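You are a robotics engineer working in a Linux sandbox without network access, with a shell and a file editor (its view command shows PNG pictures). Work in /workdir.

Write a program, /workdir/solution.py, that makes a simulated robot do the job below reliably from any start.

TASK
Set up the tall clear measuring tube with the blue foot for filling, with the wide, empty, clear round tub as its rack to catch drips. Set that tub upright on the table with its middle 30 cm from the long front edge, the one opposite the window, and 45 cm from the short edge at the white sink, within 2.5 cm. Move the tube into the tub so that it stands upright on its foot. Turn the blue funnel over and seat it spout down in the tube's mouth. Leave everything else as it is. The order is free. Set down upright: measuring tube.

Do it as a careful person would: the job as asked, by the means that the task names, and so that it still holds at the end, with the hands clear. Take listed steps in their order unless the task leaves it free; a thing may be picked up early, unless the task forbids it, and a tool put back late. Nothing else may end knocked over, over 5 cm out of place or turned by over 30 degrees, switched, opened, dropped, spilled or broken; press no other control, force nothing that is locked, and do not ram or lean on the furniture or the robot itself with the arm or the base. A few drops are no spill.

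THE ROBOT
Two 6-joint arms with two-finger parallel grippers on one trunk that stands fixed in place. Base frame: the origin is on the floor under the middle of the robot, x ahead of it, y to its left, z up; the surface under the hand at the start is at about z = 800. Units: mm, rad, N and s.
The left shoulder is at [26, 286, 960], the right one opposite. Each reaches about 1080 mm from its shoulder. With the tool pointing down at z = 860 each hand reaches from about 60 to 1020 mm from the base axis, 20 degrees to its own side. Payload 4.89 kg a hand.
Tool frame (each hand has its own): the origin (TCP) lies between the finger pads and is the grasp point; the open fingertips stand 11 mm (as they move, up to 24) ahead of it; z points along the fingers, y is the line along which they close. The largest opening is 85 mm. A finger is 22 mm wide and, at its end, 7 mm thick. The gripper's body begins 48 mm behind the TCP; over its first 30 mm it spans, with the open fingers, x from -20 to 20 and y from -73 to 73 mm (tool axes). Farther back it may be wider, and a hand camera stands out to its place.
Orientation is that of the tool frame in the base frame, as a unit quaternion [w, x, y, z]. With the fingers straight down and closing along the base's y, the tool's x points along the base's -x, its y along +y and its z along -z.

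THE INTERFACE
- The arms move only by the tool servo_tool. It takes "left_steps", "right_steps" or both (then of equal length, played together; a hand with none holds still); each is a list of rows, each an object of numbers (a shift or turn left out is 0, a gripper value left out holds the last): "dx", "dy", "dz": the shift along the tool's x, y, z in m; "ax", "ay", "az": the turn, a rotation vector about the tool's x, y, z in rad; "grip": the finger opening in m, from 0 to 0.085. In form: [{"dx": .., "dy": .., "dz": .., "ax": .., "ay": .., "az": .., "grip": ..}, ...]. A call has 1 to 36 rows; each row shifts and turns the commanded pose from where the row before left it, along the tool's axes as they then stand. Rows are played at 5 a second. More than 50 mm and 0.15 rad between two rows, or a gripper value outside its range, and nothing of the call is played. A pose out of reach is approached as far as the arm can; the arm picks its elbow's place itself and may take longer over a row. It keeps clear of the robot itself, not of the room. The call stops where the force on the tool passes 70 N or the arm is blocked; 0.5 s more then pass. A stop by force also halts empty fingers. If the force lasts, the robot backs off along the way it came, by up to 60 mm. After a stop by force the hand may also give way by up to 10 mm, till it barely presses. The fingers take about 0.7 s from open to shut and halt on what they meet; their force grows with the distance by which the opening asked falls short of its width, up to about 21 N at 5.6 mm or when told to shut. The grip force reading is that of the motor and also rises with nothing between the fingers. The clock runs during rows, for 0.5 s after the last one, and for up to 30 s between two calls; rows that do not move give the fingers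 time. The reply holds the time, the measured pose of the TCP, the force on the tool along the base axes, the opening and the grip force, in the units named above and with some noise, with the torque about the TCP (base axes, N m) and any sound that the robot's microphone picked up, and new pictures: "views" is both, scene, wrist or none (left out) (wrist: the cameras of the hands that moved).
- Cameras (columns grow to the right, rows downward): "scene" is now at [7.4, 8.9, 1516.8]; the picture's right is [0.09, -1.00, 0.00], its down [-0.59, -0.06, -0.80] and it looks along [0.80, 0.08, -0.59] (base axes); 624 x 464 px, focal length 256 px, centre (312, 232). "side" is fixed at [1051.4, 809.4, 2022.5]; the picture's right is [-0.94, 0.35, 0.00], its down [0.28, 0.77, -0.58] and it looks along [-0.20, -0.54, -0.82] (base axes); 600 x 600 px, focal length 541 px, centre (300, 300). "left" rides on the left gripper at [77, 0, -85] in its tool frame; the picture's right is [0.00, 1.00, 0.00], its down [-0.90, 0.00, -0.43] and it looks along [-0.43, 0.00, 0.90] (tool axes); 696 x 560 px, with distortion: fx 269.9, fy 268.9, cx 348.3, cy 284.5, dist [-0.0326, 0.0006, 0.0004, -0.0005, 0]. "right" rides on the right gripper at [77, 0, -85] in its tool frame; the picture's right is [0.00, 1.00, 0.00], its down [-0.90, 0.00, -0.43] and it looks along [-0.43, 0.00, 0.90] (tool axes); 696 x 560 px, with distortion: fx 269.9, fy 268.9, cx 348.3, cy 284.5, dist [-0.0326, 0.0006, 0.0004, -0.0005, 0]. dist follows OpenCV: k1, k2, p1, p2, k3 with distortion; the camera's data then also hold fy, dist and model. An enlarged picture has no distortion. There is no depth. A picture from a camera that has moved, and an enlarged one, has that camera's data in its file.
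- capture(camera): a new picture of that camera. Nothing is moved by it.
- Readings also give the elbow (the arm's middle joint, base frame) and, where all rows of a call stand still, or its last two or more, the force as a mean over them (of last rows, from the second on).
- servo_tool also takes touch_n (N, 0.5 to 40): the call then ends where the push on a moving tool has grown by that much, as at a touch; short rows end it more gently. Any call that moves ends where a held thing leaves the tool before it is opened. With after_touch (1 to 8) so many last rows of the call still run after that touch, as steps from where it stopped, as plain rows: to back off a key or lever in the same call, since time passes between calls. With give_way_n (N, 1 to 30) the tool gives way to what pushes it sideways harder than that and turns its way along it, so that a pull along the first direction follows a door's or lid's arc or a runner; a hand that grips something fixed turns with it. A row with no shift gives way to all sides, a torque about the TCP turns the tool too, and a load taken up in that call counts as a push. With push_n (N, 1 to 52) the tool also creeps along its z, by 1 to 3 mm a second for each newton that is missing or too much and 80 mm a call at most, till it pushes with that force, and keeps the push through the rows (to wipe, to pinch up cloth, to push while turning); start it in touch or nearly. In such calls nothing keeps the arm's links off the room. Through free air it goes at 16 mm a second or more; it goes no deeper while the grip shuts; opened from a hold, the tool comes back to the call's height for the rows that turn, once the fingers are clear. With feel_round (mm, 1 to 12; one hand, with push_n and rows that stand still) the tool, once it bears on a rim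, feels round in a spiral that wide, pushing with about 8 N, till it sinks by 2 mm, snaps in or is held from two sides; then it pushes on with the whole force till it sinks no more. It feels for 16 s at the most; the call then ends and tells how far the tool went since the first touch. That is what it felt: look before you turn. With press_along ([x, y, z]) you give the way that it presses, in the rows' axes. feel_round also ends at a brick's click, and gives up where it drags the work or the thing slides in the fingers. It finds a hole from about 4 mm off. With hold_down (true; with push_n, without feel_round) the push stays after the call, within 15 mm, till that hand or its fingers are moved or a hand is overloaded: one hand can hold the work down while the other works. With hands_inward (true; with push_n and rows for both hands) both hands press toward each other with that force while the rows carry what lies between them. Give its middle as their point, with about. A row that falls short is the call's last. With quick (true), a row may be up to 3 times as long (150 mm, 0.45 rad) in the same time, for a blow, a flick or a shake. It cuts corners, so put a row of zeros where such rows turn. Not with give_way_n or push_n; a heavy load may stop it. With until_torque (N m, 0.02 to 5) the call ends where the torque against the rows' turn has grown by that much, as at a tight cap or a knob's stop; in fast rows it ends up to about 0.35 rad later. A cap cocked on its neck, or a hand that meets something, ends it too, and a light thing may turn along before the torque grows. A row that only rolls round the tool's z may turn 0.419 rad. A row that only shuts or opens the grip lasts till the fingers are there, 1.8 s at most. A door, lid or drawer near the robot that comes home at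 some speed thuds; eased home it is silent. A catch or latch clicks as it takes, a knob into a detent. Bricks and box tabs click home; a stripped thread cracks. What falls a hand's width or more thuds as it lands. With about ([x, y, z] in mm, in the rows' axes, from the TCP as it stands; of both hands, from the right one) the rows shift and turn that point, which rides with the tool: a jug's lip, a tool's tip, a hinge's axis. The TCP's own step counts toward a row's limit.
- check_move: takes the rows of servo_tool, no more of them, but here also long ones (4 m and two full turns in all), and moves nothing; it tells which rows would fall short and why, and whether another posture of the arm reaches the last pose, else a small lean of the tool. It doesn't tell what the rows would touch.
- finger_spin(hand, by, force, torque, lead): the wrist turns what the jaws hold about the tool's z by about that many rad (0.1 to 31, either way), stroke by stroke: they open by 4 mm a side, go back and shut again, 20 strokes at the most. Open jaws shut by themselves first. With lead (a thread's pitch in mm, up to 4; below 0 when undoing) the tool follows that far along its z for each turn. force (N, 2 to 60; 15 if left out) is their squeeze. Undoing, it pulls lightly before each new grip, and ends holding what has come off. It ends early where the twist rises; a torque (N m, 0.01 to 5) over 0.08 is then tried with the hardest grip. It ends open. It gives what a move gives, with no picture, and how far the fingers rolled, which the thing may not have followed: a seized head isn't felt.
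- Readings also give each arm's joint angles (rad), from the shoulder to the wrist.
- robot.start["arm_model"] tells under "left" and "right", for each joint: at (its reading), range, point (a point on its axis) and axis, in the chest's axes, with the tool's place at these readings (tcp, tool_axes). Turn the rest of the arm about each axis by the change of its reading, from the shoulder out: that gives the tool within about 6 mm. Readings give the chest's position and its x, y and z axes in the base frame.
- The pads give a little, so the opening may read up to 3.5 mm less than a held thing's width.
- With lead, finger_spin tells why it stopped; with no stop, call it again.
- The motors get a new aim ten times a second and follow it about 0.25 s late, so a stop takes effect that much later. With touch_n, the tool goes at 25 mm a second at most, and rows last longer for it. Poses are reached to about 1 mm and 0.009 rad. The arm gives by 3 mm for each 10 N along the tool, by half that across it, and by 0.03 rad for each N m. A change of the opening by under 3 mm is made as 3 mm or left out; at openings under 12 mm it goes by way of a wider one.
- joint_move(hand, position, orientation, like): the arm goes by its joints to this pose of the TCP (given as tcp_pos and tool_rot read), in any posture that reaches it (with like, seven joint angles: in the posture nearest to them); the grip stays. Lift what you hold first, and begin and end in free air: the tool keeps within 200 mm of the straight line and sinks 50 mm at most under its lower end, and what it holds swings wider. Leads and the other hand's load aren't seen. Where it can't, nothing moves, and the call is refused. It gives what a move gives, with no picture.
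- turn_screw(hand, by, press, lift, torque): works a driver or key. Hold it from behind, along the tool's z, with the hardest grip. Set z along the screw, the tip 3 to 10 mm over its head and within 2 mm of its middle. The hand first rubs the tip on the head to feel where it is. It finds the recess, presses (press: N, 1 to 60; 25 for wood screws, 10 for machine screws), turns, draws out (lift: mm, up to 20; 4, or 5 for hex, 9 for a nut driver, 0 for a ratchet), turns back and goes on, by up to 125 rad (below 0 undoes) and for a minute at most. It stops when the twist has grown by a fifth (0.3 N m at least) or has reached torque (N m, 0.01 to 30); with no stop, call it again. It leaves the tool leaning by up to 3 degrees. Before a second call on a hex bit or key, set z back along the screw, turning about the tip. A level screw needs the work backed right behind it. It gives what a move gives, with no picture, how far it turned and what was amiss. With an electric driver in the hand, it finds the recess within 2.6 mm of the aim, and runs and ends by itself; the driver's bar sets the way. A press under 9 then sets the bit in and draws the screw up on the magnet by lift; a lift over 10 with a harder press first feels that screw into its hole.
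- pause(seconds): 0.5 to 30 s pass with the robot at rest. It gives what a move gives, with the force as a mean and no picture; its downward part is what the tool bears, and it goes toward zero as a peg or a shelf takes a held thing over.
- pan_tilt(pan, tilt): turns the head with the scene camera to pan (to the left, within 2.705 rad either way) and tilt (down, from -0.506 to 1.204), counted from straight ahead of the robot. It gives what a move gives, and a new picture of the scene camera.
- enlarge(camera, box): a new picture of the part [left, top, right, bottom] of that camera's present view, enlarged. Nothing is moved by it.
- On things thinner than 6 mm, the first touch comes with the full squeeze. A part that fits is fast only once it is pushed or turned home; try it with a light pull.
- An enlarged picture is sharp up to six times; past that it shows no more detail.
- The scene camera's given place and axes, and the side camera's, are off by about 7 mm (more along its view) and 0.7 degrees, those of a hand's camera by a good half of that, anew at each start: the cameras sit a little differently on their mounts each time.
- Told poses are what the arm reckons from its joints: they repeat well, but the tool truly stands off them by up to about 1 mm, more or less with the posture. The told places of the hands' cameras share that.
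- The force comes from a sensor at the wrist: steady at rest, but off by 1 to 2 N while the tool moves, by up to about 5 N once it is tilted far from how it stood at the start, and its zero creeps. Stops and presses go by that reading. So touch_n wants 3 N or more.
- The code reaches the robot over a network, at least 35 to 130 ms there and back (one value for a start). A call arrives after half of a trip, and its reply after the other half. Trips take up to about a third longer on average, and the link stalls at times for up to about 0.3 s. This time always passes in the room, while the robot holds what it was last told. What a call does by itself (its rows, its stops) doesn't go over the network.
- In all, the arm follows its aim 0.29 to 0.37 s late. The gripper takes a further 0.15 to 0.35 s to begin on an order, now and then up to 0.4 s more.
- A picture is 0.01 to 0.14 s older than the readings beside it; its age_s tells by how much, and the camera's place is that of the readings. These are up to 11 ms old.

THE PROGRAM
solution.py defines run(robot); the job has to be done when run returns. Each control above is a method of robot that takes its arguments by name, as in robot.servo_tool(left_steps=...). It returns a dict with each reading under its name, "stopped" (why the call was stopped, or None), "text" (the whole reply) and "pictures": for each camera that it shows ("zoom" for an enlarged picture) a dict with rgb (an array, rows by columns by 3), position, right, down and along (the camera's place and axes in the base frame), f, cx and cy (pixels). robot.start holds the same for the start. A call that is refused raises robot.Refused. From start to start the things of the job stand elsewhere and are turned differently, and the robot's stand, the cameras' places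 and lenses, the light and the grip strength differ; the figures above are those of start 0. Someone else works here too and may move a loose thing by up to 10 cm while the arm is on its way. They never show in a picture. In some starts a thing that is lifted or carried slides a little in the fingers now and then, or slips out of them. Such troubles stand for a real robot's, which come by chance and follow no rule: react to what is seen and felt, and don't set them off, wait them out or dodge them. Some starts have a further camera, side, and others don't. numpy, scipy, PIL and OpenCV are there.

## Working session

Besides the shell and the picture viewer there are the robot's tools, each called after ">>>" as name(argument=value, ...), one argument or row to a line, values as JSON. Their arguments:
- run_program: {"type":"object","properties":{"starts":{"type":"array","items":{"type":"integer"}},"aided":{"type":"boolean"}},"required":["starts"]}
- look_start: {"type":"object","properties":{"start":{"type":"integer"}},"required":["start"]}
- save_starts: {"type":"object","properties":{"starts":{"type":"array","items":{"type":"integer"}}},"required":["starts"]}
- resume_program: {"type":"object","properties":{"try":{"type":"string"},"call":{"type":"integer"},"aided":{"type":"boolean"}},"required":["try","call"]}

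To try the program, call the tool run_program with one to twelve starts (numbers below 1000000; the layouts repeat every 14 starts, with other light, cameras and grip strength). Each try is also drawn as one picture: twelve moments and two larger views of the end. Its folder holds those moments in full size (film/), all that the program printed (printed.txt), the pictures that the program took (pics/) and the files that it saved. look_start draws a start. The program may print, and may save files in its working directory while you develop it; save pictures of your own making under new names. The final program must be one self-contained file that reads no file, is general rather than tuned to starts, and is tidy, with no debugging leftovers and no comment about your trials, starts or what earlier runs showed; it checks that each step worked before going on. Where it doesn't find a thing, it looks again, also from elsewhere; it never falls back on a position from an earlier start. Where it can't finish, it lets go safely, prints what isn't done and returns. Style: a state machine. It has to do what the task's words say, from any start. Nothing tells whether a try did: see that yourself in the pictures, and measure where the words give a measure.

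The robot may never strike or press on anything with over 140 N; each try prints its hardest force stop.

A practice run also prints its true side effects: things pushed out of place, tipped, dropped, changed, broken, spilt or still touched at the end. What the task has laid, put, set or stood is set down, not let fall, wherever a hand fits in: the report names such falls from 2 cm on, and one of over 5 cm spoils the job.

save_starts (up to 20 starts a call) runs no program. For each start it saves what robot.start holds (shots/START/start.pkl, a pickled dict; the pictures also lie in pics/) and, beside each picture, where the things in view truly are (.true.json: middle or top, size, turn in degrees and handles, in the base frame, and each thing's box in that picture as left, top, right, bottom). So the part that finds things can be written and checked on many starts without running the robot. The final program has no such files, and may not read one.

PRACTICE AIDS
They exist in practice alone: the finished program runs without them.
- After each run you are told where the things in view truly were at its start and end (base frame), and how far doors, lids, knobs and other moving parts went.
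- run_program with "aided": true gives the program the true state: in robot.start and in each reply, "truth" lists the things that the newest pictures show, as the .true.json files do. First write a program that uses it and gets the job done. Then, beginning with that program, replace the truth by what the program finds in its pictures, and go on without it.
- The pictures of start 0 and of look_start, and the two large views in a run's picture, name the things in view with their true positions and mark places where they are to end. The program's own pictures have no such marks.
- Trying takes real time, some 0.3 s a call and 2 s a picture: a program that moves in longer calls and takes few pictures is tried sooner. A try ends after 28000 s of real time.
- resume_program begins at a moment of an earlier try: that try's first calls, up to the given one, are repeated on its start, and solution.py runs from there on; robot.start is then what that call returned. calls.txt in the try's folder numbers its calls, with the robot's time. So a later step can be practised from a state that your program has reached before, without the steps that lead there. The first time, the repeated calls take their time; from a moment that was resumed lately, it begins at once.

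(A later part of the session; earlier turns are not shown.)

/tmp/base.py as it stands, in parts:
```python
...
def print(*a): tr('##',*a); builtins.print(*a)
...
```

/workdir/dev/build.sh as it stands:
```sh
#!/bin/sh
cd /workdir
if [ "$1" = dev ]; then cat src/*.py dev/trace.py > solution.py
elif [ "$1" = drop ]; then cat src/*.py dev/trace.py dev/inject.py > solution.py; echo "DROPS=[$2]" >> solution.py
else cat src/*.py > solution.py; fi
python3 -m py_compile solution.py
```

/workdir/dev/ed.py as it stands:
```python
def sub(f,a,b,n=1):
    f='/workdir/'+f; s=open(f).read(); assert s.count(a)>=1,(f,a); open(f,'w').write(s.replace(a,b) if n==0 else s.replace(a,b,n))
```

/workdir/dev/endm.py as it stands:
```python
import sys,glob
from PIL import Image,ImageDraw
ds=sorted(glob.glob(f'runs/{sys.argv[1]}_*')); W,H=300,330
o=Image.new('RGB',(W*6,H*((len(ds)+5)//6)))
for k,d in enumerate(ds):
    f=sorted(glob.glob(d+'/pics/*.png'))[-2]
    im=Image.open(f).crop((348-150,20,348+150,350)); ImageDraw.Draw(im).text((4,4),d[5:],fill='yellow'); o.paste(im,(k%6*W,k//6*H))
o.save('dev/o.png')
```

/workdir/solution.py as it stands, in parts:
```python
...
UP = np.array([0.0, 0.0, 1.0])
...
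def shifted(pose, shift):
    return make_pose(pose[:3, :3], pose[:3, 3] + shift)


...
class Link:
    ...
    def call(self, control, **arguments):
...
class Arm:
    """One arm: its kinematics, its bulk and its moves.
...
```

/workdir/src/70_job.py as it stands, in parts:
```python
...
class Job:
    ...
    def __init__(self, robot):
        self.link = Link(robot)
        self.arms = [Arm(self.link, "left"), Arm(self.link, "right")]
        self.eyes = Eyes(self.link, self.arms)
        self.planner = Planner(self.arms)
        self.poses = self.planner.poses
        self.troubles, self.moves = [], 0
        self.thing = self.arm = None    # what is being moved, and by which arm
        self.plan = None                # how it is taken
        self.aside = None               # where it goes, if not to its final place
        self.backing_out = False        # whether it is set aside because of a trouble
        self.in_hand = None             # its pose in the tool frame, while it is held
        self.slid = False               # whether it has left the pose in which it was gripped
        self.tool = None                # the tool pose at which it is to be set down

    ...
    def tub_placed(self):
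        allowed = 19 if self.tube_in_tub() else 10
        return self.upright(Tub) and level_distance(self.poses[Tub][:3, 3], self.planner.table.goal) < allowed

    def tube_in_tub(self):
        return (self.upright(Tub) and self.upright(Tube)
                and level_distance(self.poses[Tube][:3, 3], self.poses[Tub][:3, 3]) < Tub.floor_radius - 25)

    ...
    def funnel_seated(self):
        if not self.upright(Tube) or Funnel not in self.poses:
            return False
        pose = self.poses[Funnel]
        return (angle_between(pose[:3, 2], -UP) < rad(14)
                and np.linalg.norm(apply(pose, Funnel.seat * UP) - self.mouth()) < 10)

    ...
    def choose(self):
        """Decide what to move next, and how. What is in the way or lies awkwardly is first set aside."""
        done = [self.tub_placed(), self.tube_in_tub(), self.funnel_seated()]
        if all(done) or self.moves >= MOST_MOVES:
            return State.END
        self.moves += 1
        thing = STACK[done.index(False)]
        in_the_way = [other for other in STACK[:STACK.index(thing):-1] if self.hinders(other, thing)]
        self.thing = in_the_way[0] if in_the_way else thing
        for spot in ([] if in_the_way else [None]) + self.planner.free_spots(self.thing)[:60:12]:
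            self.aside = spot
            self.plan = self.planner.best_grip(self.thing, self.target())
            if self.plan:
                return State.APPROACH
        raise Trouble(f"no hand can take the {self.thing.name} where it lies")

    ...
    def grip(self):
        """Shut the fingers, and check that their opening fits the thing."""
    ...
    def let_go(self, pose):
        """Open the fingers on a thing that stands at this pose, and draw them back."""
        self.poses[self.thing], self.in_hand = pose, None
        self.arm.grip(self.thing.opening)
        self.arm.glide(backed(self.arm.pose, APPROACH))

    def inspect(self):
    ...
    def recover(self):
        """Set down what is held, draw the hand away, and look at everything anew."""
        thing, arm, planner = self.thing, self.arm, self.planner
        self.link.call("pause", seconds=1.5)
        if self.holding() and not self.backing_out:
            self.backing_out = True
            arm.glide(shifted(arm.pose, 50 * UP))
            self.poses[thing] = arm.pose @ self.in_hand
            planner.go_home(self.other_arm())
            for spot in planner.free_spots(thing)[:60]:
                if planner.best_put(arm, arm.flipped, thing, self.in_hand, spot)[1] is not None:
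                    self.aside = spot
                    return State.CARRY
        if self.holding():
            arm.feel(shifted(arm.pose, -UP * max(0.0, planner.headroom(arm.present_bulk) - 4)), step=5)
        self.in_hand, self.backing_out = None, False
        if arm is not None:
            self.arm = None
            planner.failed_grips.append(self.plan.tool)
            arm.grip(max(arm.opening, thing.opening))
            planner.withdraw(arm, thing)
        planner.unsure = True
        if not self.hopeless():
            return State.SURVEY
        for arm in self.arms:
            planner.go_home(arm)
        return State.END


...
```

View /workdir/dev/o.png

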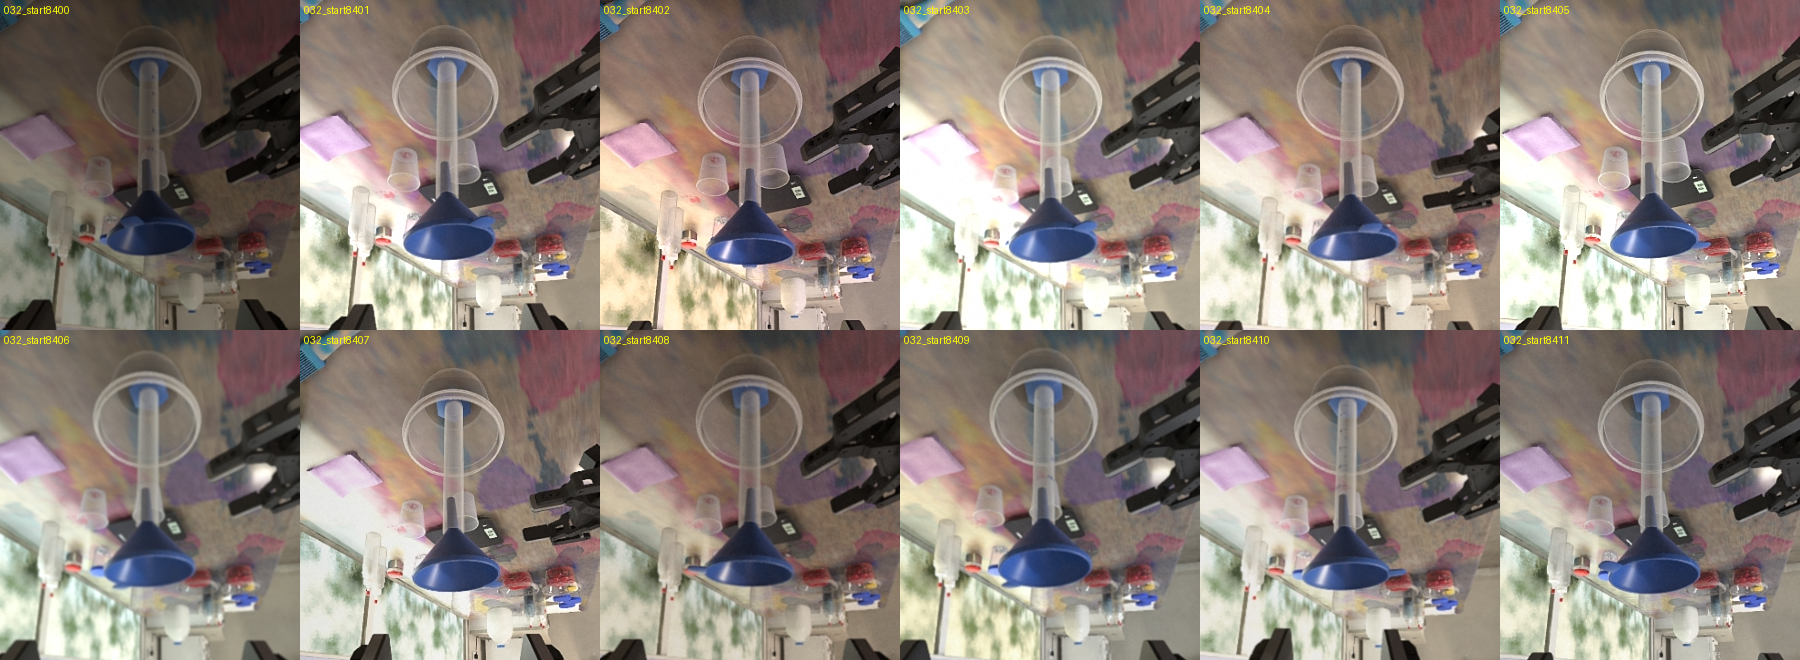

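View /workdir/runs/032_start8401/film.png

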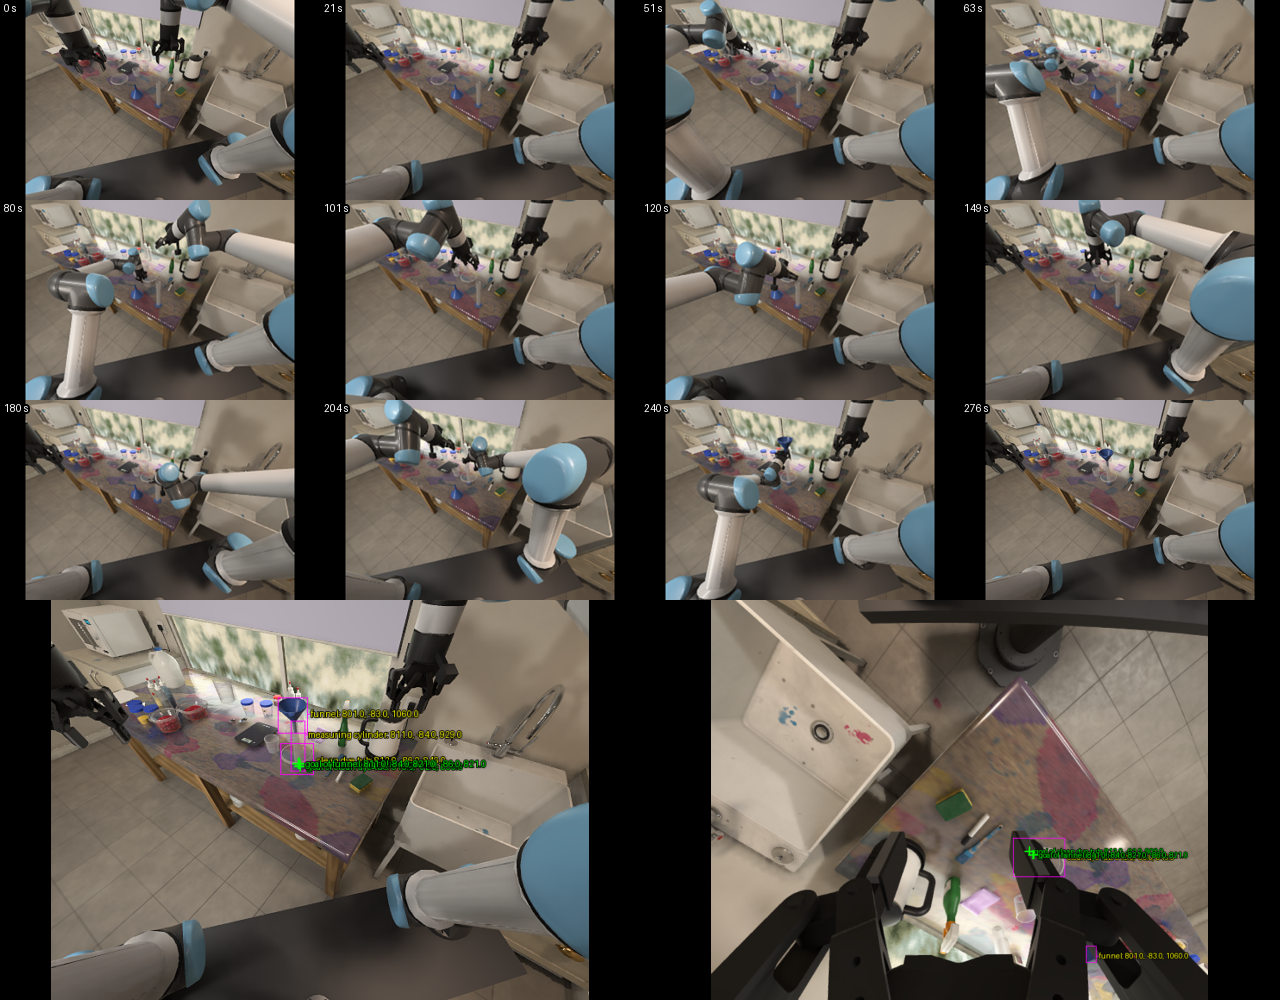

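>>> run_program(
  starts=[8412,8413,8417,8419,8421,8422,8423,8425,8426,8427,8435,8439],
)

```text
start 8412: the program ran to its end; ended at 257 s after 143 calls; force stops 0; side effects: none; picture: runs/033_start8412/film.png
truly, at the start (base frame, mm): clean dye tub middle [1018.0, 318.0, 846.0], turned -75.0 degrees; mixing area top [1103.0, -127.0, 800.0], turned -135.0 degrees; measuring cylinder middle [511.0, -239.0, 925.0], turned -158.0 degrees; funnel middle [744.0, 164.0, 862.0], turned -147.0 degrees
truly, at the end (base frame, mm): clean dye tub middle [814.0, -86.0, 846.0], turned -119.0 degrees; mixing area top [1103.0, -127.0, 800.0], turned -135.0 degrees; measuring cylinder middle [814.0, -85.0, 929.0], turned -142.0 degrees; funnel middle [824.0, -84.0, 1060.0], turned 7.0 degrees
truly, parts that move: kitchen scale tare button slides from 0 (shut) to 2 (open) mm: -0 at the start, -0 to -0 on the way, -0 at the end; kettle lid turns from 0 (shut) to 82 (open) degrees: -0 at the start, -0 to -0 on the way, -0 at the end; plant sprayer trigger turns from 0 (shut) to 20 (open) degrees: -0 at the start, -0 to -0 on the way, -0 at the end
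approach: the funnel is not seen where it should be
Done: the tub is at its place, with the tube in it and the funnel seated.

start 8413: the program ran to its end; ended at 208 s after 113 calls; force stops 0; side effects: none; picture: runs/033_start8413/film.png
truly, at the start (base frame, mm): clean dye tub middle [938.0, 337.0, 846.0], turned -150.0 degrees; mixing area top [1032.0, -127.0, 800.0], turned -135.0 degrees; measuring cylinder middle [476.0, -160.0, 925.0], turned -101.0 degrees; funnel middle [647.0, 84.0, 862.0], turned 87.0 degrees
truly, at the end (base frame, mm): clean dye tub middle [740.0, -88.0, 846.0], turned 166.0 degrees; mixing area top [1032.0, -127.0, 800.0], turned -135.0 degrees; measuring cylinder middle [741.0, -86.0, 929.0], turned -86.0 degrees; funnel middle [732.0, -81.0, 1060.0], turned 148.0 degrees
truly, parts that move: kitchen scale tare button slides from 0 (shut) to 2 (open) mm: -0 at the start, -0 to -0 on the way, -0 at the end; kettle lid turns from 0 (shut) to 82 (open) degrees: -0 at the start, -0 to -0 on the way, -0 at the end; plant sprayer trigger turns from 0 (shut) to 20 (open) degrees: -0 at the start, -0 to -0 on the way, -0 at the end
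Done: the tub is at its place, with the tube in it and the funnel seated.

start 8417: the program ran to its end; ended at 265 s after 145 calls; force stops 0; side effects: none; picture: runs/033_start8417/film.png
truly, at the start (base frame, mm): clean dye tub middle [968.0, 381.0, 846.0], turned 16.0 degrees; mixing area top [1068.0, -163.0, 800.0], turned -135.0 degrees; measuring cylinder middle [444.0, -198.0, 925.0], turned 159.0 degrees; funnel middle [677.0, 47.0, 862.0], turned 39.0 degrees
truly, at the end (base frame, mm): clean dye tub middle [779.0, -121.0, 846.0], turned -20.0 degrees; mixing area top [1068.0, -163.0, 800.0], turned -135.0 degrees; measuring cylinder middle [779.0, -121.0, 929.0], turned 174.0 degrees; funnel middle [770.0, -120.0, 1060.0], turned 172.0 degrees
truly, parts that move: kitchen scale tare button slides from 0 (shut) to 2 (open) mm: -0 at the start, -0 to -0 on the way, -0 at the end; kettle lid turns from 0 (shut) to 82 (open) degrees: -0 at the start, -0 to -0 on the way, -0 at the end; plant sprayer trigger turns from 0 (shut) to 20 (open) degrees: -0 at the start, -0 to -0 on the way, -0 at the end
approach: the tub is not seen where it should be
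Done: the tub is at its place, with the tube in it and the funnel seated.

start 8419: the program ran to its end; ended at 208 s after 114 calls; force stops 0; side effects: none; picture: runs/033_start8419/film.png
truly, at the start (base frame, mm): clean dye tub middle [917.0, 294.0, 846.0], turned 149.0 degrees; mixing area top [1068.0, -162.0, 800.0], turned -135.0 degrees; measuring cylinder middle [533.0, -256.0, 925.0], turned -6.0 degrees; funnel middle [688.0, 57.0, 862.0], turned 101.0 degrees
truly, at the end (base frame, mm): clean dye tub middle [779.0, -121.0, 846.0], turned 169.0 degrees; mixing area top [1068.0, -162.0, 800.0], turned -135.0 degrees; measuring cylinder middle [777.0, -121.0, 929.0], turned 13.0 degrees; funnel middle [775.0, -111.0, 1060.0], turned 104.0 degrees
truly, parts that move: kitchen scale tare button slides from 0 (shut) to 2 (open) mm: -0 at the start, -0 to -0 on the way, -0 at the end; kettle lid turns from 0 (shut) to 82 (open) degrees: -0 at the start, -0 to -0 on the way, -0 at the end; plant sprayer trigger turns from 0 (shut) to 20 (open) degrees: -0 at the start, -0 to -0 on the way, -0 at the end
Done: the tub is at its place, with the tube in it and the funnel seated.

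start 8421: the program ran to its end; ended at 255 s after 136 calls; force stops 0; side effects: none; picture: runs/033_start8421/film.png
truly, at the start (base frame, mm): clean dye tub middle [1079.0, 290.0, 846.0], turned 32.0 degrees; mixing area top [1174.0, -127.0, 800.0], turned -135.0 degrees; measuring cylinder middle [568.0, -245.0, 925.0], turned 159.0 degrees; funnel middle [916.0, 151.0, 862.0], turned -141.0 degrees
truly, at the end (base frame, mm): clean dye tub middle [882.0, -90.0, 846.0], turned 7.0 degrees; mixing area top [1174.0, -127.0, 800.0], turned -135.0 degrees; measuring cylinder middle [881.0, -92.0, 929.0], turned 179.0 degrees; funnel middle [883.0, -82.0, 1060.0], turned 73.0 degrees
truly, parts that move: kettle lid turns from 0 (shut) to 82 (open) degrees: -0 at the start, -0 to -0 on the way, -0 at the end; kitchen scale tare button slides from 0 (shut) to 2 (open) mm: -0 at the start, -0 to -0 on the way, -0 at the end; plant sprayer trigger turns from 0 (shut) to 20 (open) degrees: -0 at the start, -0 to -0 on the way, -0 at the end
Done: the tub is at its place, with the tube in it and the funnel seated.

start 8422: the program ran to its end; ended at 249 s after 145 calls; force stops 0; side effects: none; picture: runs/033_start8422/film.png
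truly, at the start (base frame, mm): clean dye tub middle [996.0, 282.0, 846.0], turned -165.0 degrees; mixing area top [1068.0, -162.0, 800.0], turned -135.0 degrees; measuring cylinder middle [575.0, -104.0, 925.0], turned 51.0 degrees; funnel middle [627.0, 60.0, 862.0], turned -66.0 degrees
truly, at the end (base frame, mm): clean dye tub middle [776.0, -120.0, 846.0], turned -175.0 degrees; mixing area top [1068.0, -162.0, 800.0], turned -135.0 degrees; measuring cylinder middle [775.0, -120.0, 929.0], turned 54.0 degrees; funnel middle [778.0, -130.0, 1061.0], turned -75.0 degrees
truly, parts that move: kitchen scale tare button slides from 0 (shut) to 2 (open) mm: -0 at the start, -0 to -0 on the way, -0 at the end; kettle lid turns from 0 (shut) to 82 (open) degrees: -0 at the start, -0 to -0 on the way, -0 at the end; plant sprayer trigger turns from 0 (shut) to 20 (open) degrees: -0 at the start, -0 to -0 on the way, -0 at the end
approach: the tub is not seen where it should be
Done: the tub is at its place, with the tube in it and the funnel seated.

start 8423: the program ran to its end; ended at 332 s after 182 calls; force stops 0; side effects: none; picture: runs/033_start8423/film.png
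truly, at the start (base frame, mm): clean dye tub middle [870.0, 330.0, 846.0], turned -162.0 degrees; mixing area top [1068.0, -92.0, 800.0], turned -135.0 degrees; measuring cylinder middle [555.0, -203.0, 925.0], turned -139.0 degrees; funnel middle [660.0, 167.0, 862.0], turned -120.0 degrees
truly, at the end (base frame, mm): clean dye tub middle [773.0, -55.0, 846.0], turned -173.0 degrees; mixing area top [1068.0, -92.0, 800.0], turned -135.0 degrees; measuring cylinder middle [774.0, -55.0, 929.0], turned -118.0 degrees; funnel middle [784.0, -56.0, 1061.0], turned -6.0 degrees
truly, parts that move: kitchen scale tare button slides from 0 (shut) to 2 (open) mm: -0 at the start, -0 to -0 on the way, -0 at the end; kettle lid turns from 0 (shut) to 82 (open) degrees: -0 at the start, -0 to -0 on the way, -0 at the end; plant sprayer trigger turns from 0 (shut) to 20 (open) degrees: -0 at the start, -0 to -0 on the way, -0 at the end
approach: the tub is not seen where it should be
carry: the left arm stopped: stopped in row 12 (left hand): the held thing left the tool; the commanded pose is now the measured one
Done: the tub is at its place, with the tube in it and the funnel seated.

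start 8425: the program ran to its end; ended at 235 s after 134 calls; force stops 0; side effects: none; picture: runs/033_start8425/film.png
truly, at the start (base frame, mm): clean dye tub middle [1067.0, 418.0, 846.0], turned 69.0 degrees; mixing area top [1138.0, -92.0, 800.0], turned -135.0 degrees; measuring cylinder middle [675.0, 6.0, 925.0], turned -171.0 degrees; funnel middle [823.0, 235.0, 862.0], turned -41.0 degrees
truly, at the end (base frame, mm): clean dye tub middle [846.0, -51.0, 846.0], turned 0.0 degrees; mixing area top [1138.0, -92.0, 800.0], turned -135.0 degrees; measuring cylinder middle [845.0, -52.0, 929.0], turned -172.0 degrees; funnel middle [846.0, -62.0, 1060.0], turned -84.0 degrees
truly, parts that move: kettle lid turns from 0 (shut) to 82 (open) degrees: -0 at the start, -0 to -0 on the way, -0 at the end; kitchen scale tare button slides from 0 (shut) to 2 (open) mm: -0 at the start, -0 to -0 on the way, -0 at the end; plant sprayer trigger turns from 0 (shut) to 20 (open) degrees: -0 at the start, -0 to -0 on the way, -0 at the end
Done: the tub is at its place, with the tube in it and the funnel seated.

start 8426: the program ran to its end; ended at 346 s after 189 calls; force stops 0; side effects: none; picture: runs/033_start8426/film.png
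truly, at the start (base frame, mm): clean dye tub middle [1018.0, 318.0, 846.0], turned -75.0 degrees; mixing area top [1103.0, -127.0, 800.0], turned -135.0 degrees; measuring cylinder middle [511.0, -239.0, 925.0], turned -158.0 degrees; funnel middle [744.0, 164.0, 862.0], turned -148.0 degrees
truly, at the end (base frame, mm): clean dye tub middle [808.0, -85.0, 846.0], turned -141.0 degrees; mixing area top [1103.0, -127.0, 800.0], turned -135.0 degrees; measuring cylinder middle [807.0, -86.0, 929.0], turned -139.0 degrees; funnel middle [817.0, -85.0, 1060.0], turned 11.0 degrees
truly, parts that move: kitchen scale tare button slides from 0 (shut) to 2 (open) mm: -0 at the start, -0 to -0 on the way, -0 at the end; kettle lid turns from 0 (shut) to 82 (open) degrees: -0 at the start, -0 to -0 on the way, -0 at the end; plant sprayer trigger turns from 0 (shut) to 20 (open) degrees: -0 at the start, -0 to -0 on the way, -0 at the end
carry: the left arm stopped: stopped in row 17 (left hand): the held thing left the tool; the commanded pose is now the measured one
carry: the left arm stopped: stopped in row 4 (left hand): the held thing left the tool; the commanded pose is now the measured one
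Done: the tub is at its place, with the tube in it and the funnel seated.

start 8427: the program ran to its end; ended at 191 s after 113 calls; force stops 0; side effects: none; picture: runs/033_start8427/film.png
truly, at the start (base frame, mm): clean dye tub middle [938.0, 337.0, 846.0], turned -150.0 degrees; mixing area top [1032.0, -127.0, 800.0], turned -135.0 degrees; measuring cylinder middle [476.0, -160.0, 925.0], turned -101.0 degrees; funnel middle [647.0, 84.0, 862.0], turned 87.0 degrees
truly, at the end (base frame, mm): clean dye tub middle [743.0, -85.0, 846.0], turned 166.0 degrees; mixing area top [1032.0, -127.0, 800.0], turned -135.0 degrees; measuring cylinder middle [743.0, -87.0, 929.0], turned -85.0 degrees; funnel middle [737.0, -79.0, 1060.0], turned 126.0 degrees
truly, parts that move: kitchen scale tare button slides from 0 (shut) to 2 (open) mm: -0 at the start, -0 to -0 on the way, -0 at the end; kettle lid turns from 0 (shut) to 82 (open) degrees: -0 at the start, -0 to -0 on the way, -0 at the end; plant sprayer trigger turns from 0 (shut) to 20 (open) degrees: -0 at the start, -0 to -0 on the way, -0 at the end
Done: the tub is at its place, with the tube in it and the funnel seated.

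start 8435: the program ran to its end; ended at 256 s after 136 calls; force stops 0; side effects: none; picture: runs/033_start8435/film.png
truly, at the start (base frame, mm): clean dye tub middle [1079.0, 290.0, 846.0], turned 32.0 degrees; mixing area top [1174.0, -127.0, 800.0], turned -135.0 degrees; measuring cylinder middle [568.0, -245.0, 925.0], turned 159.0 degrees; funnel middle [916.0, 151.0, 862.0], turned -141.0 degrees
truly, at the end (base frame, mm): clean dye tub middle [888.0, -84.0, 846.0], turned 6.0 degrees; mixing area top [1174.0, -127.0, 800.0], turned -135.0 degrees; measuring cylinder middle [888.0, -85.0, 929.0], turned 173.0 degrees; funnel middle [890.0, -75.0, 1060.0], turned 77.0 degrees
truly, parts that move: kettle lid turns from 0 (shut) to 82 (open) degrees: -0 at the start, -0 to -0 on the way, -0 at the end; kitchen scale tare button slides from 0 (shut) to 2 (open) mm: -0 at the start, -0 to -0 on the way, -0 at the end; plant sprayer trigger turns from 0 (shut) to 20 (open) degrees: -0 at the start, -0 to -0 on the way, -0 at the end
Done: the tub is at its place, with the tube in it and the funnel seated.

start 8439: the program ran to its end; ended at 253 s after 136 calls; force stops 0; side effects: none; picture: runs/033_start8439/film.png
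truly, at the start (base frame, mm): clean dye tub middle [1067.0, 418.0, 846.0], turned 69.0 degrees; mixing area top [1138.0, -92.0, 800.0], turned -135.0 degrees; measuring cylinder middle [675.0, 6.0, 925.0], turned -171.0 degrees; funnel middle [823.0, 235.0, 862.0], turned -41.0 degrees
truly, at the end (base frame, mm): clean dye tub middle [849.0, -49.0, 846.0], turned -1.0 degrees; mixing area top [1138.0, -92.0, 800.0], turned -135.0 degrees; measuring cylinder middle [849.0, -51.0, 929.0], turned -174.0 degrees; funnel middle [859.0, -54.0, 1061.0], turned -17.0 degrees
truly, parts that move: kettle lid turns from 0 (shut) to 82 (open) degrees: -0 at the start, -0 to -0 on the way, -0 at the end; kitchen scale tare button slides from 0 (shut) to 2 (open) mm: -0 at the start, -0 to -0 on the way, -0 at the end; plant sprayer trigger turns from 0 (shut) to 20 (open) degrees: -0 at the start, -0 to -0 on the way, -0 at the end
Done: the tub is at its place, with the tube in it and the funnel seated.
```

View /workdir/runs/033_start8426/film.png

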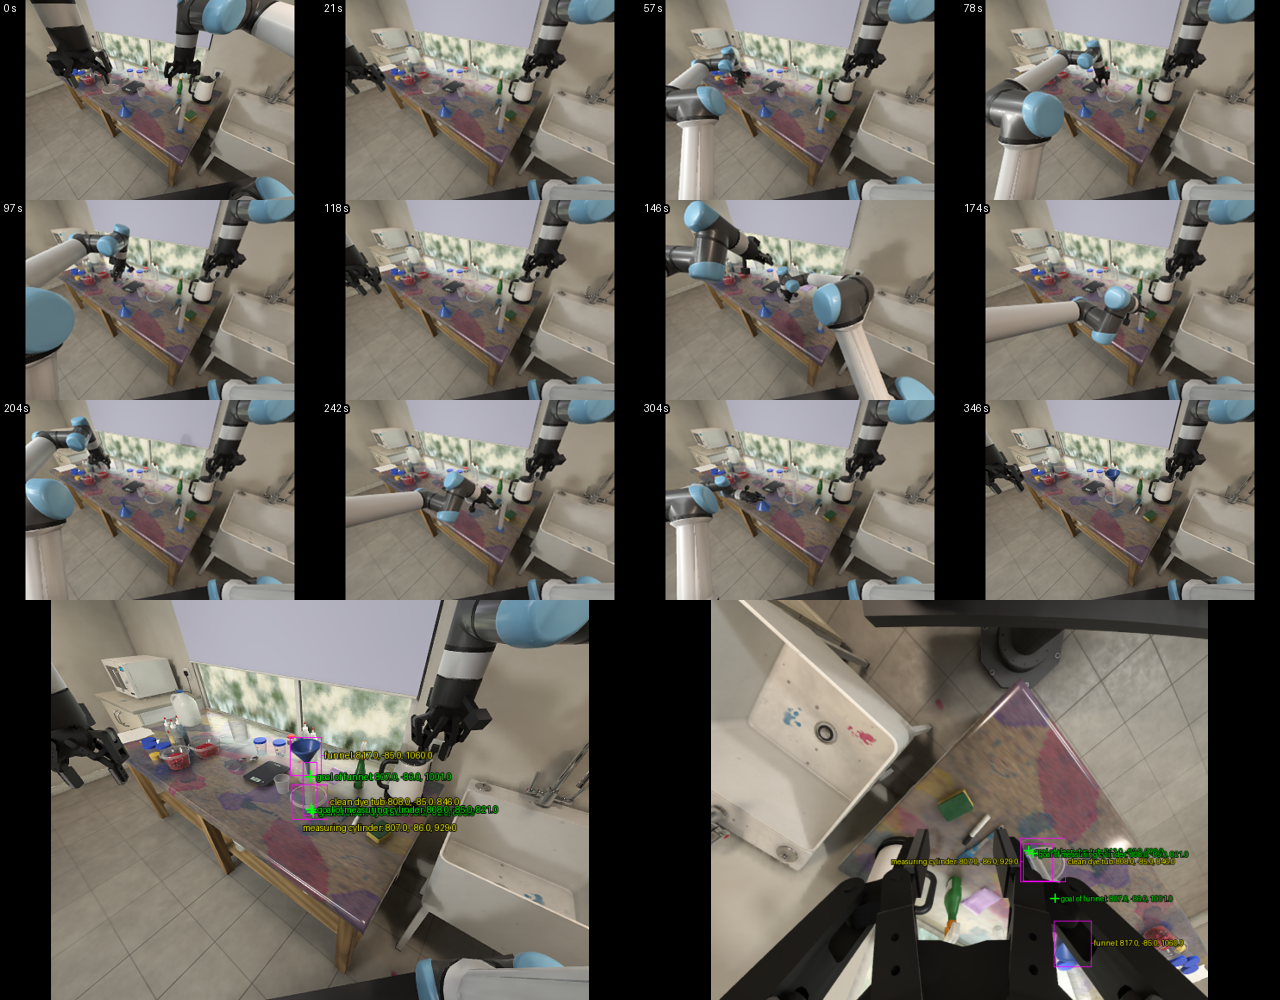

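View /workdir/runs/033_start8423/film.png

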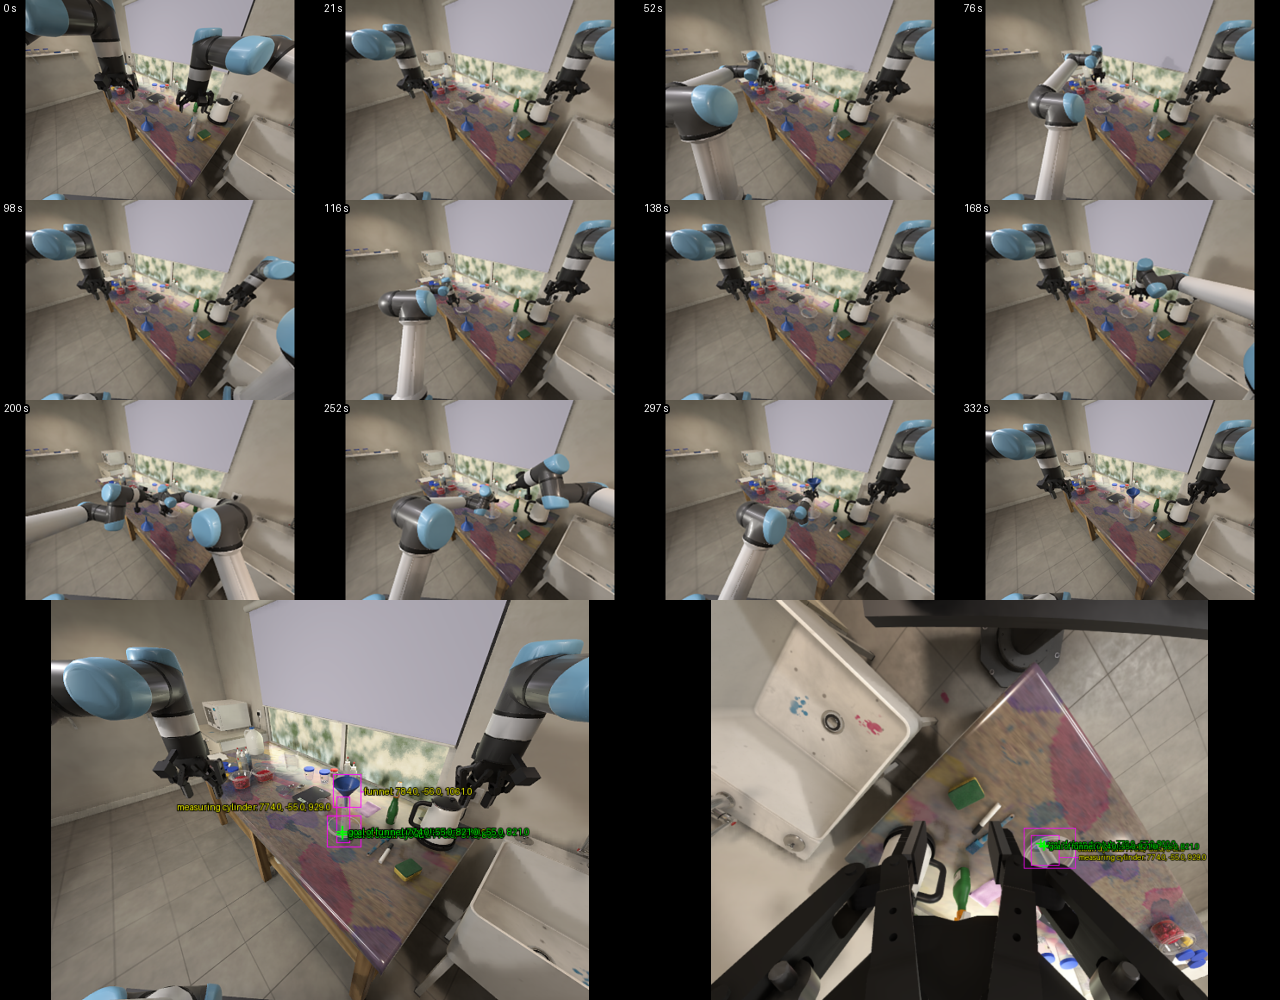

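```bash
cd /workdir && for s in 8423 8426; do echo == $s; grep -B3 -A1 "pause" runs/033_start$s/calls.txt | tr '\n' '|'; echo; ls runs/033_start$s/pics | grep png | tr '\n' ' '; echo; done
```

```text
== 8423
25 56.7 s capture|26 58.5 s servo_tool|27 58.7 s capture|28 60.8 s pause|29 62.2 s servo_tool|--|63 122.5 s servo_tool|64 122.7 s capture|65 126.0 s servo_tool|66 128.2 s pause|67 130.2 s servo_tool|
000_left.png 000_right.png 000_scene.png 000_side.png 005_left.png 007_left.png 010_left.png 012_left.png 016_right.png 019_right.png 021_right.png 024_right.png 028_left.png 031_left.png 034_left.png 043_left.png 046_left.png 048_left.png 051_left.png 055_right.png 057_right.png 060_right.png 062_right.png 066_left.png 070_left.png 072_left.png 075_left.png 077_left.png 081_left.png 091_left.png 093_left.png 096_left.png 098_left.png 102_right.png 104_right.png 106_right.png 109_right.png 113_right.png 116_right.png 118_right.png 120_right.png 123_right.png 126_right.png 129_left.png 130_right.png 133_left.png 134_right.png 141_left.png 143_right.png 148_left.png 151_left.png 153_left.png 155_left.png 157_left.png 161_left.png 164_right.png 165_left.png 168_right.png 169_left.png 174_right.png 176_left.png 181_left.png 184_left.png 187_left.png 189_left.png 191_left.png 194_left.png 198_right.png 199_left.png 201_right.png 202_left.png 211_right.png 213_left.png 
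== 8426
33 67.1 s servo_tool|34 67.2 s capture|35 71.4 s servo_tool|36 73.6 s pause|37 75.7 s servo_tool|--|101 183.8 s servo_tool|102 183.9 s capture|103 186.0 s servo_tool|104 188.1 s pause|105 190.3 s servo_tool|
000_left.png 000_right.png 000_scene.png 000_side.png 005_left.png 007_left.png 010_left.png 012_left.png 016_right.png 019_right.png 021_right.png 024_right.png 028_left.png 032_left.png 034_left.png 036_left.png 039_left.png 042_left.png 053_left.png 056_left.png 058_left.png 061_left.png 065_right.png 067_right.png 070_right.png 072_right.png 077_right.png 080_right.png 082_right.png 085_right.png 087_right.png 091_right.png 094_left.png 095_right.png 098_left.png 099_right.png 105_left.png 107_right.png 112_left.png 116_left.png 118_left.png 120_left.png 122_left.png 126_left.png 135_left.png 137_left.png 140_left.png 142_left.png 146_right.png 148_right.png 150_right.png 153_right.png 156_left.png 160_left.png 162_left.png 164_left.png 166_left.png 169_left.png 173_right.png 174_left.png 176_right.png 177_left.png 183_right.png 185_left.png 190_left.png 193_left.png 195_left.png 197_left.png 199_left.png 203_left.png 206_right.png 207_left.png 209_right.png 210_left.png 219_right.png 222_left.png 
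```

```bash
cd /workdir && python3 dev/endm.py 033; cat dev/inject.py; cp -r src dev/src_v6 && python3 - <<'EOF'
exec(open('dev/ed.py').read())
sub('src/70_job.py','''        self.troubles, self.moves = [], 0
''','''        self.troubles, self.moves = [], 0
        self.dropped = set()            # what has left the hand without being set down
''')
sub('src/70_job.py','''        """Decide what to move next, and how. What is in the way or lies awkwardly is first set aside."""
        done = [self.tub_placed(), self.tube_in_tub(), self.funnel_seated()]
''','''        """Decide what to move next, and how. What is in the way or lies awkwardly is first set aside.

        A tub or a tube that has merely fallen into its place is taken up again and set down.
        """
        done = [self.tub_placed() and Tub not in self.dropped,
                self.tube_in_tub() and Tube not in self.dropped, self.funnel_seated()]
''')
sub('src/70_job.py','''        self.poses[self.thing], self.in_hand = pose, None
        self.arm.grip(self.thing.opening)
''','''        self.poses[self.thing], self.in_hand = pose, None
        self.dropped.discard(self.thing)
        self.arm.grip(self.thing.opening)
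''')
sub('src/70_job.py','''        self.in_hand, self.backing_out = None, False
''','''        if self.in_hand is not None:
            self.dropped.add(thing)
        self.in_hand, self.backing_out = None, False
''')
EOF
```

```text
# ======== dev: let one thing fall once, somewhere on its way
_follow=Arm.follow; DROP={}
def follow(self,poses,**k):
    j=JOB[0]; poses=list(poses)
    if not DROP:
        rng=np.random.default_rng(int(j.link.robot.start['pictures']['left']['rgb'].sum()))
        DROP.update(thing=DROPS[rng.integers(len(DROPS))],state=['lift','lift','lift','carry'][rng.integers(4)],part=rng.uniform(0.05,1),done=False)
        tr('DROP',DROP)
    if not DROP['done'] and NOW[0]==DROP['state']+'_'+DROP['thing'].name and self is j.arm:
        DROP['done']=True; _follow(self,poses[:max(1,int(len(poses)*DROP['part']))],**k)
        self.link.call('servo_tool',**{self.name+'_steps':[{'grip':(self.opening+(12 if j.thing is not Funnel else 60))/1000},{},{},{'grip':0},{}]})
        print('dropped',j.thing.name,DROP['state'],self.pose[:3,3].round())
        return 'the held thing left the tool'
    return _follow(self,poses,**k)
Arm.follow=follow
```

View /workdir/dev/o.png

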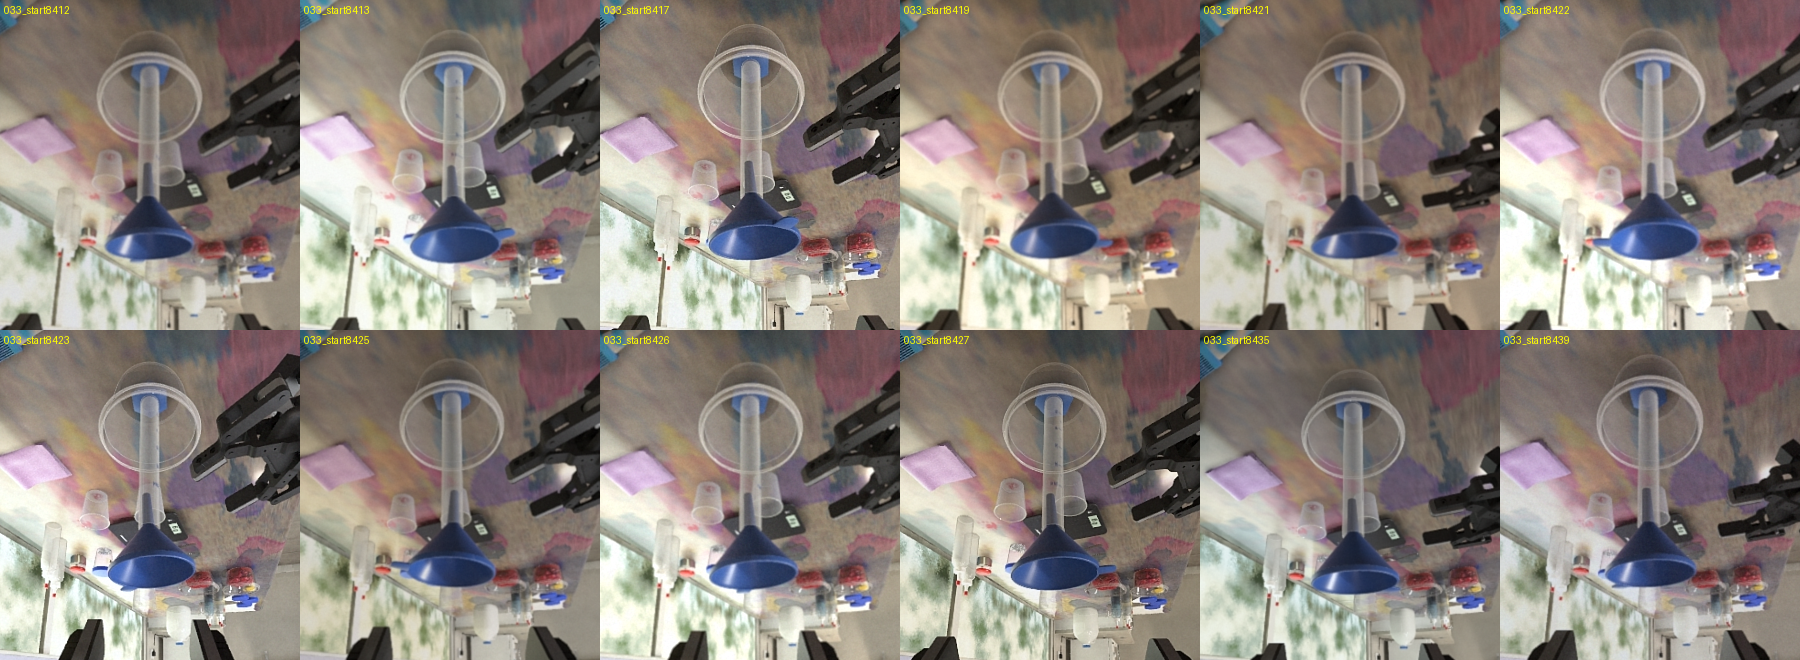

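```bash
cd /workdir && cat > dev/inject2.py <<'EOF'

_follow=Arm.follow; DROP={}
def follow(self,poses,**k):
    j=JOB[0]; poses=list(poses)
    if k.get('touch_n')==6.0 and j.thing is not Funnel and j.thing not in DROP and self is j.arm:
        DROP[j.thing]=1; up=np.random.default_rng(int(j.link.robot.start['pictures']['left']['rgb'].sum())).uniform(0,35)
        _follow(self,[shifted(poses[0],UP*up)],**k)
        self.link.call('servo_tool',**{self.name+'_steps':[{'grip':(self.opening+12)/1000},{},{},{'grip':0 if j.thing is Tub else (self.opening+12)/1000},{}]})
        if j.thing is Tube: j.dropped.add(Tube); j.in_hand=None
        print('dropped',j.thing.name,round(up+20))
        return 'the held thing left the tool'
    return _follow(self,poses,**k)
Arm.follow=follow
EOF
dev/build.sh dev; cat dev/inject2.py >> solution.py; python3 -m py_compile solution.py
```

```text
(no output)
```

>>> run_program(
  starts=[0,4,6,7,10,11],
  aided=true,
)

```text
start 0: the program ran to its end; ended at 455 s after 247 calls; force stops 0; side effects: none; picture: runs/034_start0/film.png
truly, at the start (base frame, mm): clean dye tub middle [797.0, 207.0, 846.0], turned -139.0 degrees; mixing area top [1103.0, -127.0, 800.0], turned -135.0 degrees; measuring cylinder middle [574.0, -164.0, 925.0], turned -106.0 degrees; funnel middle [649.0, 55.0, 862.0], turned -22.0 degrees
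truly, at the end (base frame, mm): clean dye tub middle [810.0, -90.0, 846.0], turned -115.0 degrees; mixing area top [1103.0, -127.0, 800.0], turned -135.0 degrees; measuring cylinder middle [809.0, -90.0, 929.0], turned -98.0 degrees; funnel middle [803.0, -98.0, 1060.0], turned -130.0 degrees
truly, parts that move: kitchen scale tare button slides from 0 (shut) to 2 (open) mm: -0 at the start, -0 to -0 on the way, -0 at the end; kettle lid turns from 0 (shut) to 82 (open) degrees: -0 at the start, -0 to -0 on the way, -0 at the end; plant sprayer trigger turns from 0 (shut) to 20 (open) degrees: -0 at the start, -0 to -0 on the way, -0 at the end
approach: the tub is not seen where it should be
dropped tub 44
aim: the left arm stopped: the held thing left the tool
dropped tube 44
aim: the left arm stopped: the held thing left the tool
Done: the tub is at its place, with the tube in it and the funnel seated.

start 4: the program ran to its end; ended at 369 s after 215 calls; force stops 0; side effects: none; picture: runs/034_start4/film.png
truly, at the start (base frame, mm): clean dye tub middle [840.0, 289.0, 846.0], turned -48.0 degrees; mixing area top [1068.0, -162.0, 800.0], turned -135.0 degrees; measuring cylinder middle [386.0, -188.0, 925.0], turned 3.0 degrees; funnel middle [726.0, 95.0, 862.0], turned 102.0 degrees
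truly, at the end (base frame, mm): clean dye tub middle [778.0, -122.0, 846.0], turned -35.0 degrees; mixing area top [1068.0, -162.0, 800.0], turned -135.0 degrees; measuring cylinder middle [777.0, -121.0, 929.0], turned 12.0 degrees; funnel middle [771.0, -114.0, 1060.0], turned 131.0 degrees
truly, parts that move: kitchen scale tare button slides from 0 (shut) to 2 (open) mm: -0 at the start, -0 to -0 on the way, -0 at the end; kettle lid turns from 0 (shut) to 82 (open) degrees: -0 at the start, -0 to -0 on the way, -0 at the end; plant sprayer trigger turns from 0 (shut) to 20 (open) degrees: -0 at the start, -0 to -0 on the way, -0 at the end
dropped tub 28
aim: the left arm stopped: the held thing left the tool
dropped tube 28
aim: the left arm stopped: the held thing left the tool
Done: the tub is at its place, with the tube in it and the funnel seated.

start 6: the program ran to its end; ended at 354 s after 201 calls; force stops 0; side effects: none; picture: runs/034_start6/film.png
truly, at the start (base frame, mm): clean dye tub middle [929.0, 252.0, 846.0], turned -110.0 degrees; mixing area top [1068.0, -92.0, 800.0], turned -135.0 degrees; measuring cylinder middle [479.0, -210.0, 925.0], turned 54.0 degrees; funnel middle [682.0, 191.0, 862.0], turned -133.0 degrees
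truly, at the end (base frame, mm): clean dye tub middle [774.0, -51.0, 846.0], turned -145.0 degrees; mixing area top [1068.0, -92.0, 800.0], turned -135.0 degrees; measuring cylinder middle [770.0, -52.0, 929.0], turned 89.0 degrees; funnel middle [780.0, -55.0, 1061.0], turned -16.0 degrees
truly, parts that move: kitchen scale tare button slides from 0 (shut) to 2 (open) mm: -0 at the start, -0 to -0 on the way, -0 at the end; kettle lid turns from 0 (shut) to 82 (open) degrees: -0 at the start, -0 to -0 on the way, -0 at the end; plant sprayer trigger turns from 0 (shut) to 20 (open) degrees: -0 at the start, -0 to -0 on the way, -0 at the end
dropped tub 36
aim: the left arm stopped: the held thing left the tool
dropped tube 36
aim: the left arm stopped: the held thing left the tool
Done: the tub is at its place, with the tube in it and the funnel seated.

start 7: the program ran to its end; ended at 498 s after 268 calls; force stops 0; side effects: none; picture: runs/034_start7/film.png
truly, at the start (base frame, mm): clean dye tub middle [1079.0, 290.0, 846.0], turned 32.0 degrees; mixing area top [1174.0, -127.0, 800.0], turned -135.0 degrees; measuring cylinder middle [568.0, -245.0, 925.0], turned 159.0 degrees; funnel middle [916.0, 151.0, 862.0], turned -141.0 degrees
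truly, at the end (base frame, mm): clean dye tub middle [884.0, -87.0, 846.0], turned -131.0 degrees; mixing area top [1174.0, -127.0, 800.0], turned -135.0 degrees; measuring cylinder middle [883.0, -87.0, 929.0], turned 174.0 degrees; funnel middle [885.0, -77.0, 1060.0], turned 78.0 degrees
truly, parts that move: kettle lid turns from 0 (shut) to 82 (open) degrees: -0 at the start, -0 to -0 on the way, -0 at the end; kitchen scale tare button slides from 0 (shut) to 2 (open) mm: -0 at the start, -0 to -0 on the way, -0 at the end; plant sprayer trigger turns from 0 (shut) to 20 (open) degrees: -0 at the start, -0 to -0 on the way, -0 at the end; kettle switch turns from 0 (shut) to 14 (open) degrees: 0 at the start, 0 to 0 on the way, 0 at the end
approach: the tub is not seen where it should be
dropped tub 29
aim: the left arm stopped: the held thing left the tool
dropped tube 29
aim: the right arm stopped: the held thing left the tool
Done: the tub is at its place, with the tube in it and the funnel seated.

start 10: the program ran to its end; ended at 427 s after 238 calls; force stops 0; side effects: none; picture: runs/034_start10/film.png
truly, at the start (base frame, mm): clean dye tub middle [779.0, -8.0, 846.0], turned 4.0 degrees; mixing area top [1032.0, -127.0, 800.0], turned -135.0 degrees; measuring cylinder middle [542.0, -109.0, 925.0], turned -38.0 degrees; funnel middle [590.0, 85.0, 862.0], turned 56.0 degrees
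truly, at the end (base frame, mm): clean dye tub middle [741.0, -83.0, 846.0], turned 79.0 degrees; mixing area top [1032.0, -127.0, 800.0], turned -135.0 degrees; measuring cylinder middle [740.0, -83.0, 929.0], turned -33.0 degrees; funnel middle [734.0, -75.0, 1060.0], turned 129.0 degrees
truly, parts that move: kitchen scale tare button slides from 0 (shut) to 2 (open) mm: -0 at the start, -0 to -0 on the way, -0 at the end; kettle lid turns from 0 (shut) to 82 (open) degrees: -0 at the start, -0 to -0 on the way, -0 at the end; plant sprayer trigger turns from 0 (shut) to 20 (open) degrees: -0 at the start, -0 to -0 on the way, -0 at the end
dropped tub 30
aim: the right arm stopped: the held thing left the tool
aim: the tub has turned in the hand
carry: the tub can't be set down as it sits in the hand
dropped tube 30
aim: the left arm stopped: the held thing left the tool
approach: the funnel is not seen where it should be
Done: the tub is at its place, with the tube in it and the funnel seated.

start 11: the program ran to its end; ended at 405 s after 222 calls; force stops 0; side effects: none; picture: runs/034_start11/film.png
truly, at the start (base frame, mm): clean dye tub middle [1067.0, 418.0, 846.0], turned 69.0 degrees; mixing area top [1138.0, -92.0, 800.0], turned -135.0 degrees; measuring cylinder middle [675.0, 6.0, 925.0], turned -171.0 degrees; funnel middle [823.0, 235.0, 862.0], turned -41.0 degrees
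truly, at the end (base frame, mm): clean dye tub middle [847.0, -52.0, 846.0], turned -20.0 degrees; mixing area top [1138.0, -92.0, 800.0], turned -135.0 degrees; measuring cylinder middle [847.0, -52.0, 929.0], turned -166.0 degrees; funnel middle [847.0, -62.0, 1061.0], turned -85.0 degrees
truly, parts that move: kettle lid turns from 0 (shut) to 82 (open) degrees: -0 at the start, -0 to -0 on the way, -0 at the end; kitchen scale tare button slides from 0 (shut) to 2 (open) mm: -0 at the start, -0 to -0 on the way, -0 at the end; plant sprayer trigger turns from 0 (shut) to 20 (open) degrees: -0 at the start, -0 to -0 on the way, -0 at the end
dropped tub 43
aim: the left arm stopped: the held thing left the tool
dropped tube 43
aim: the left arm stopped: the held thing left the tool
Done: the tub is at its place, with the tube in it and the funnel seated.
```

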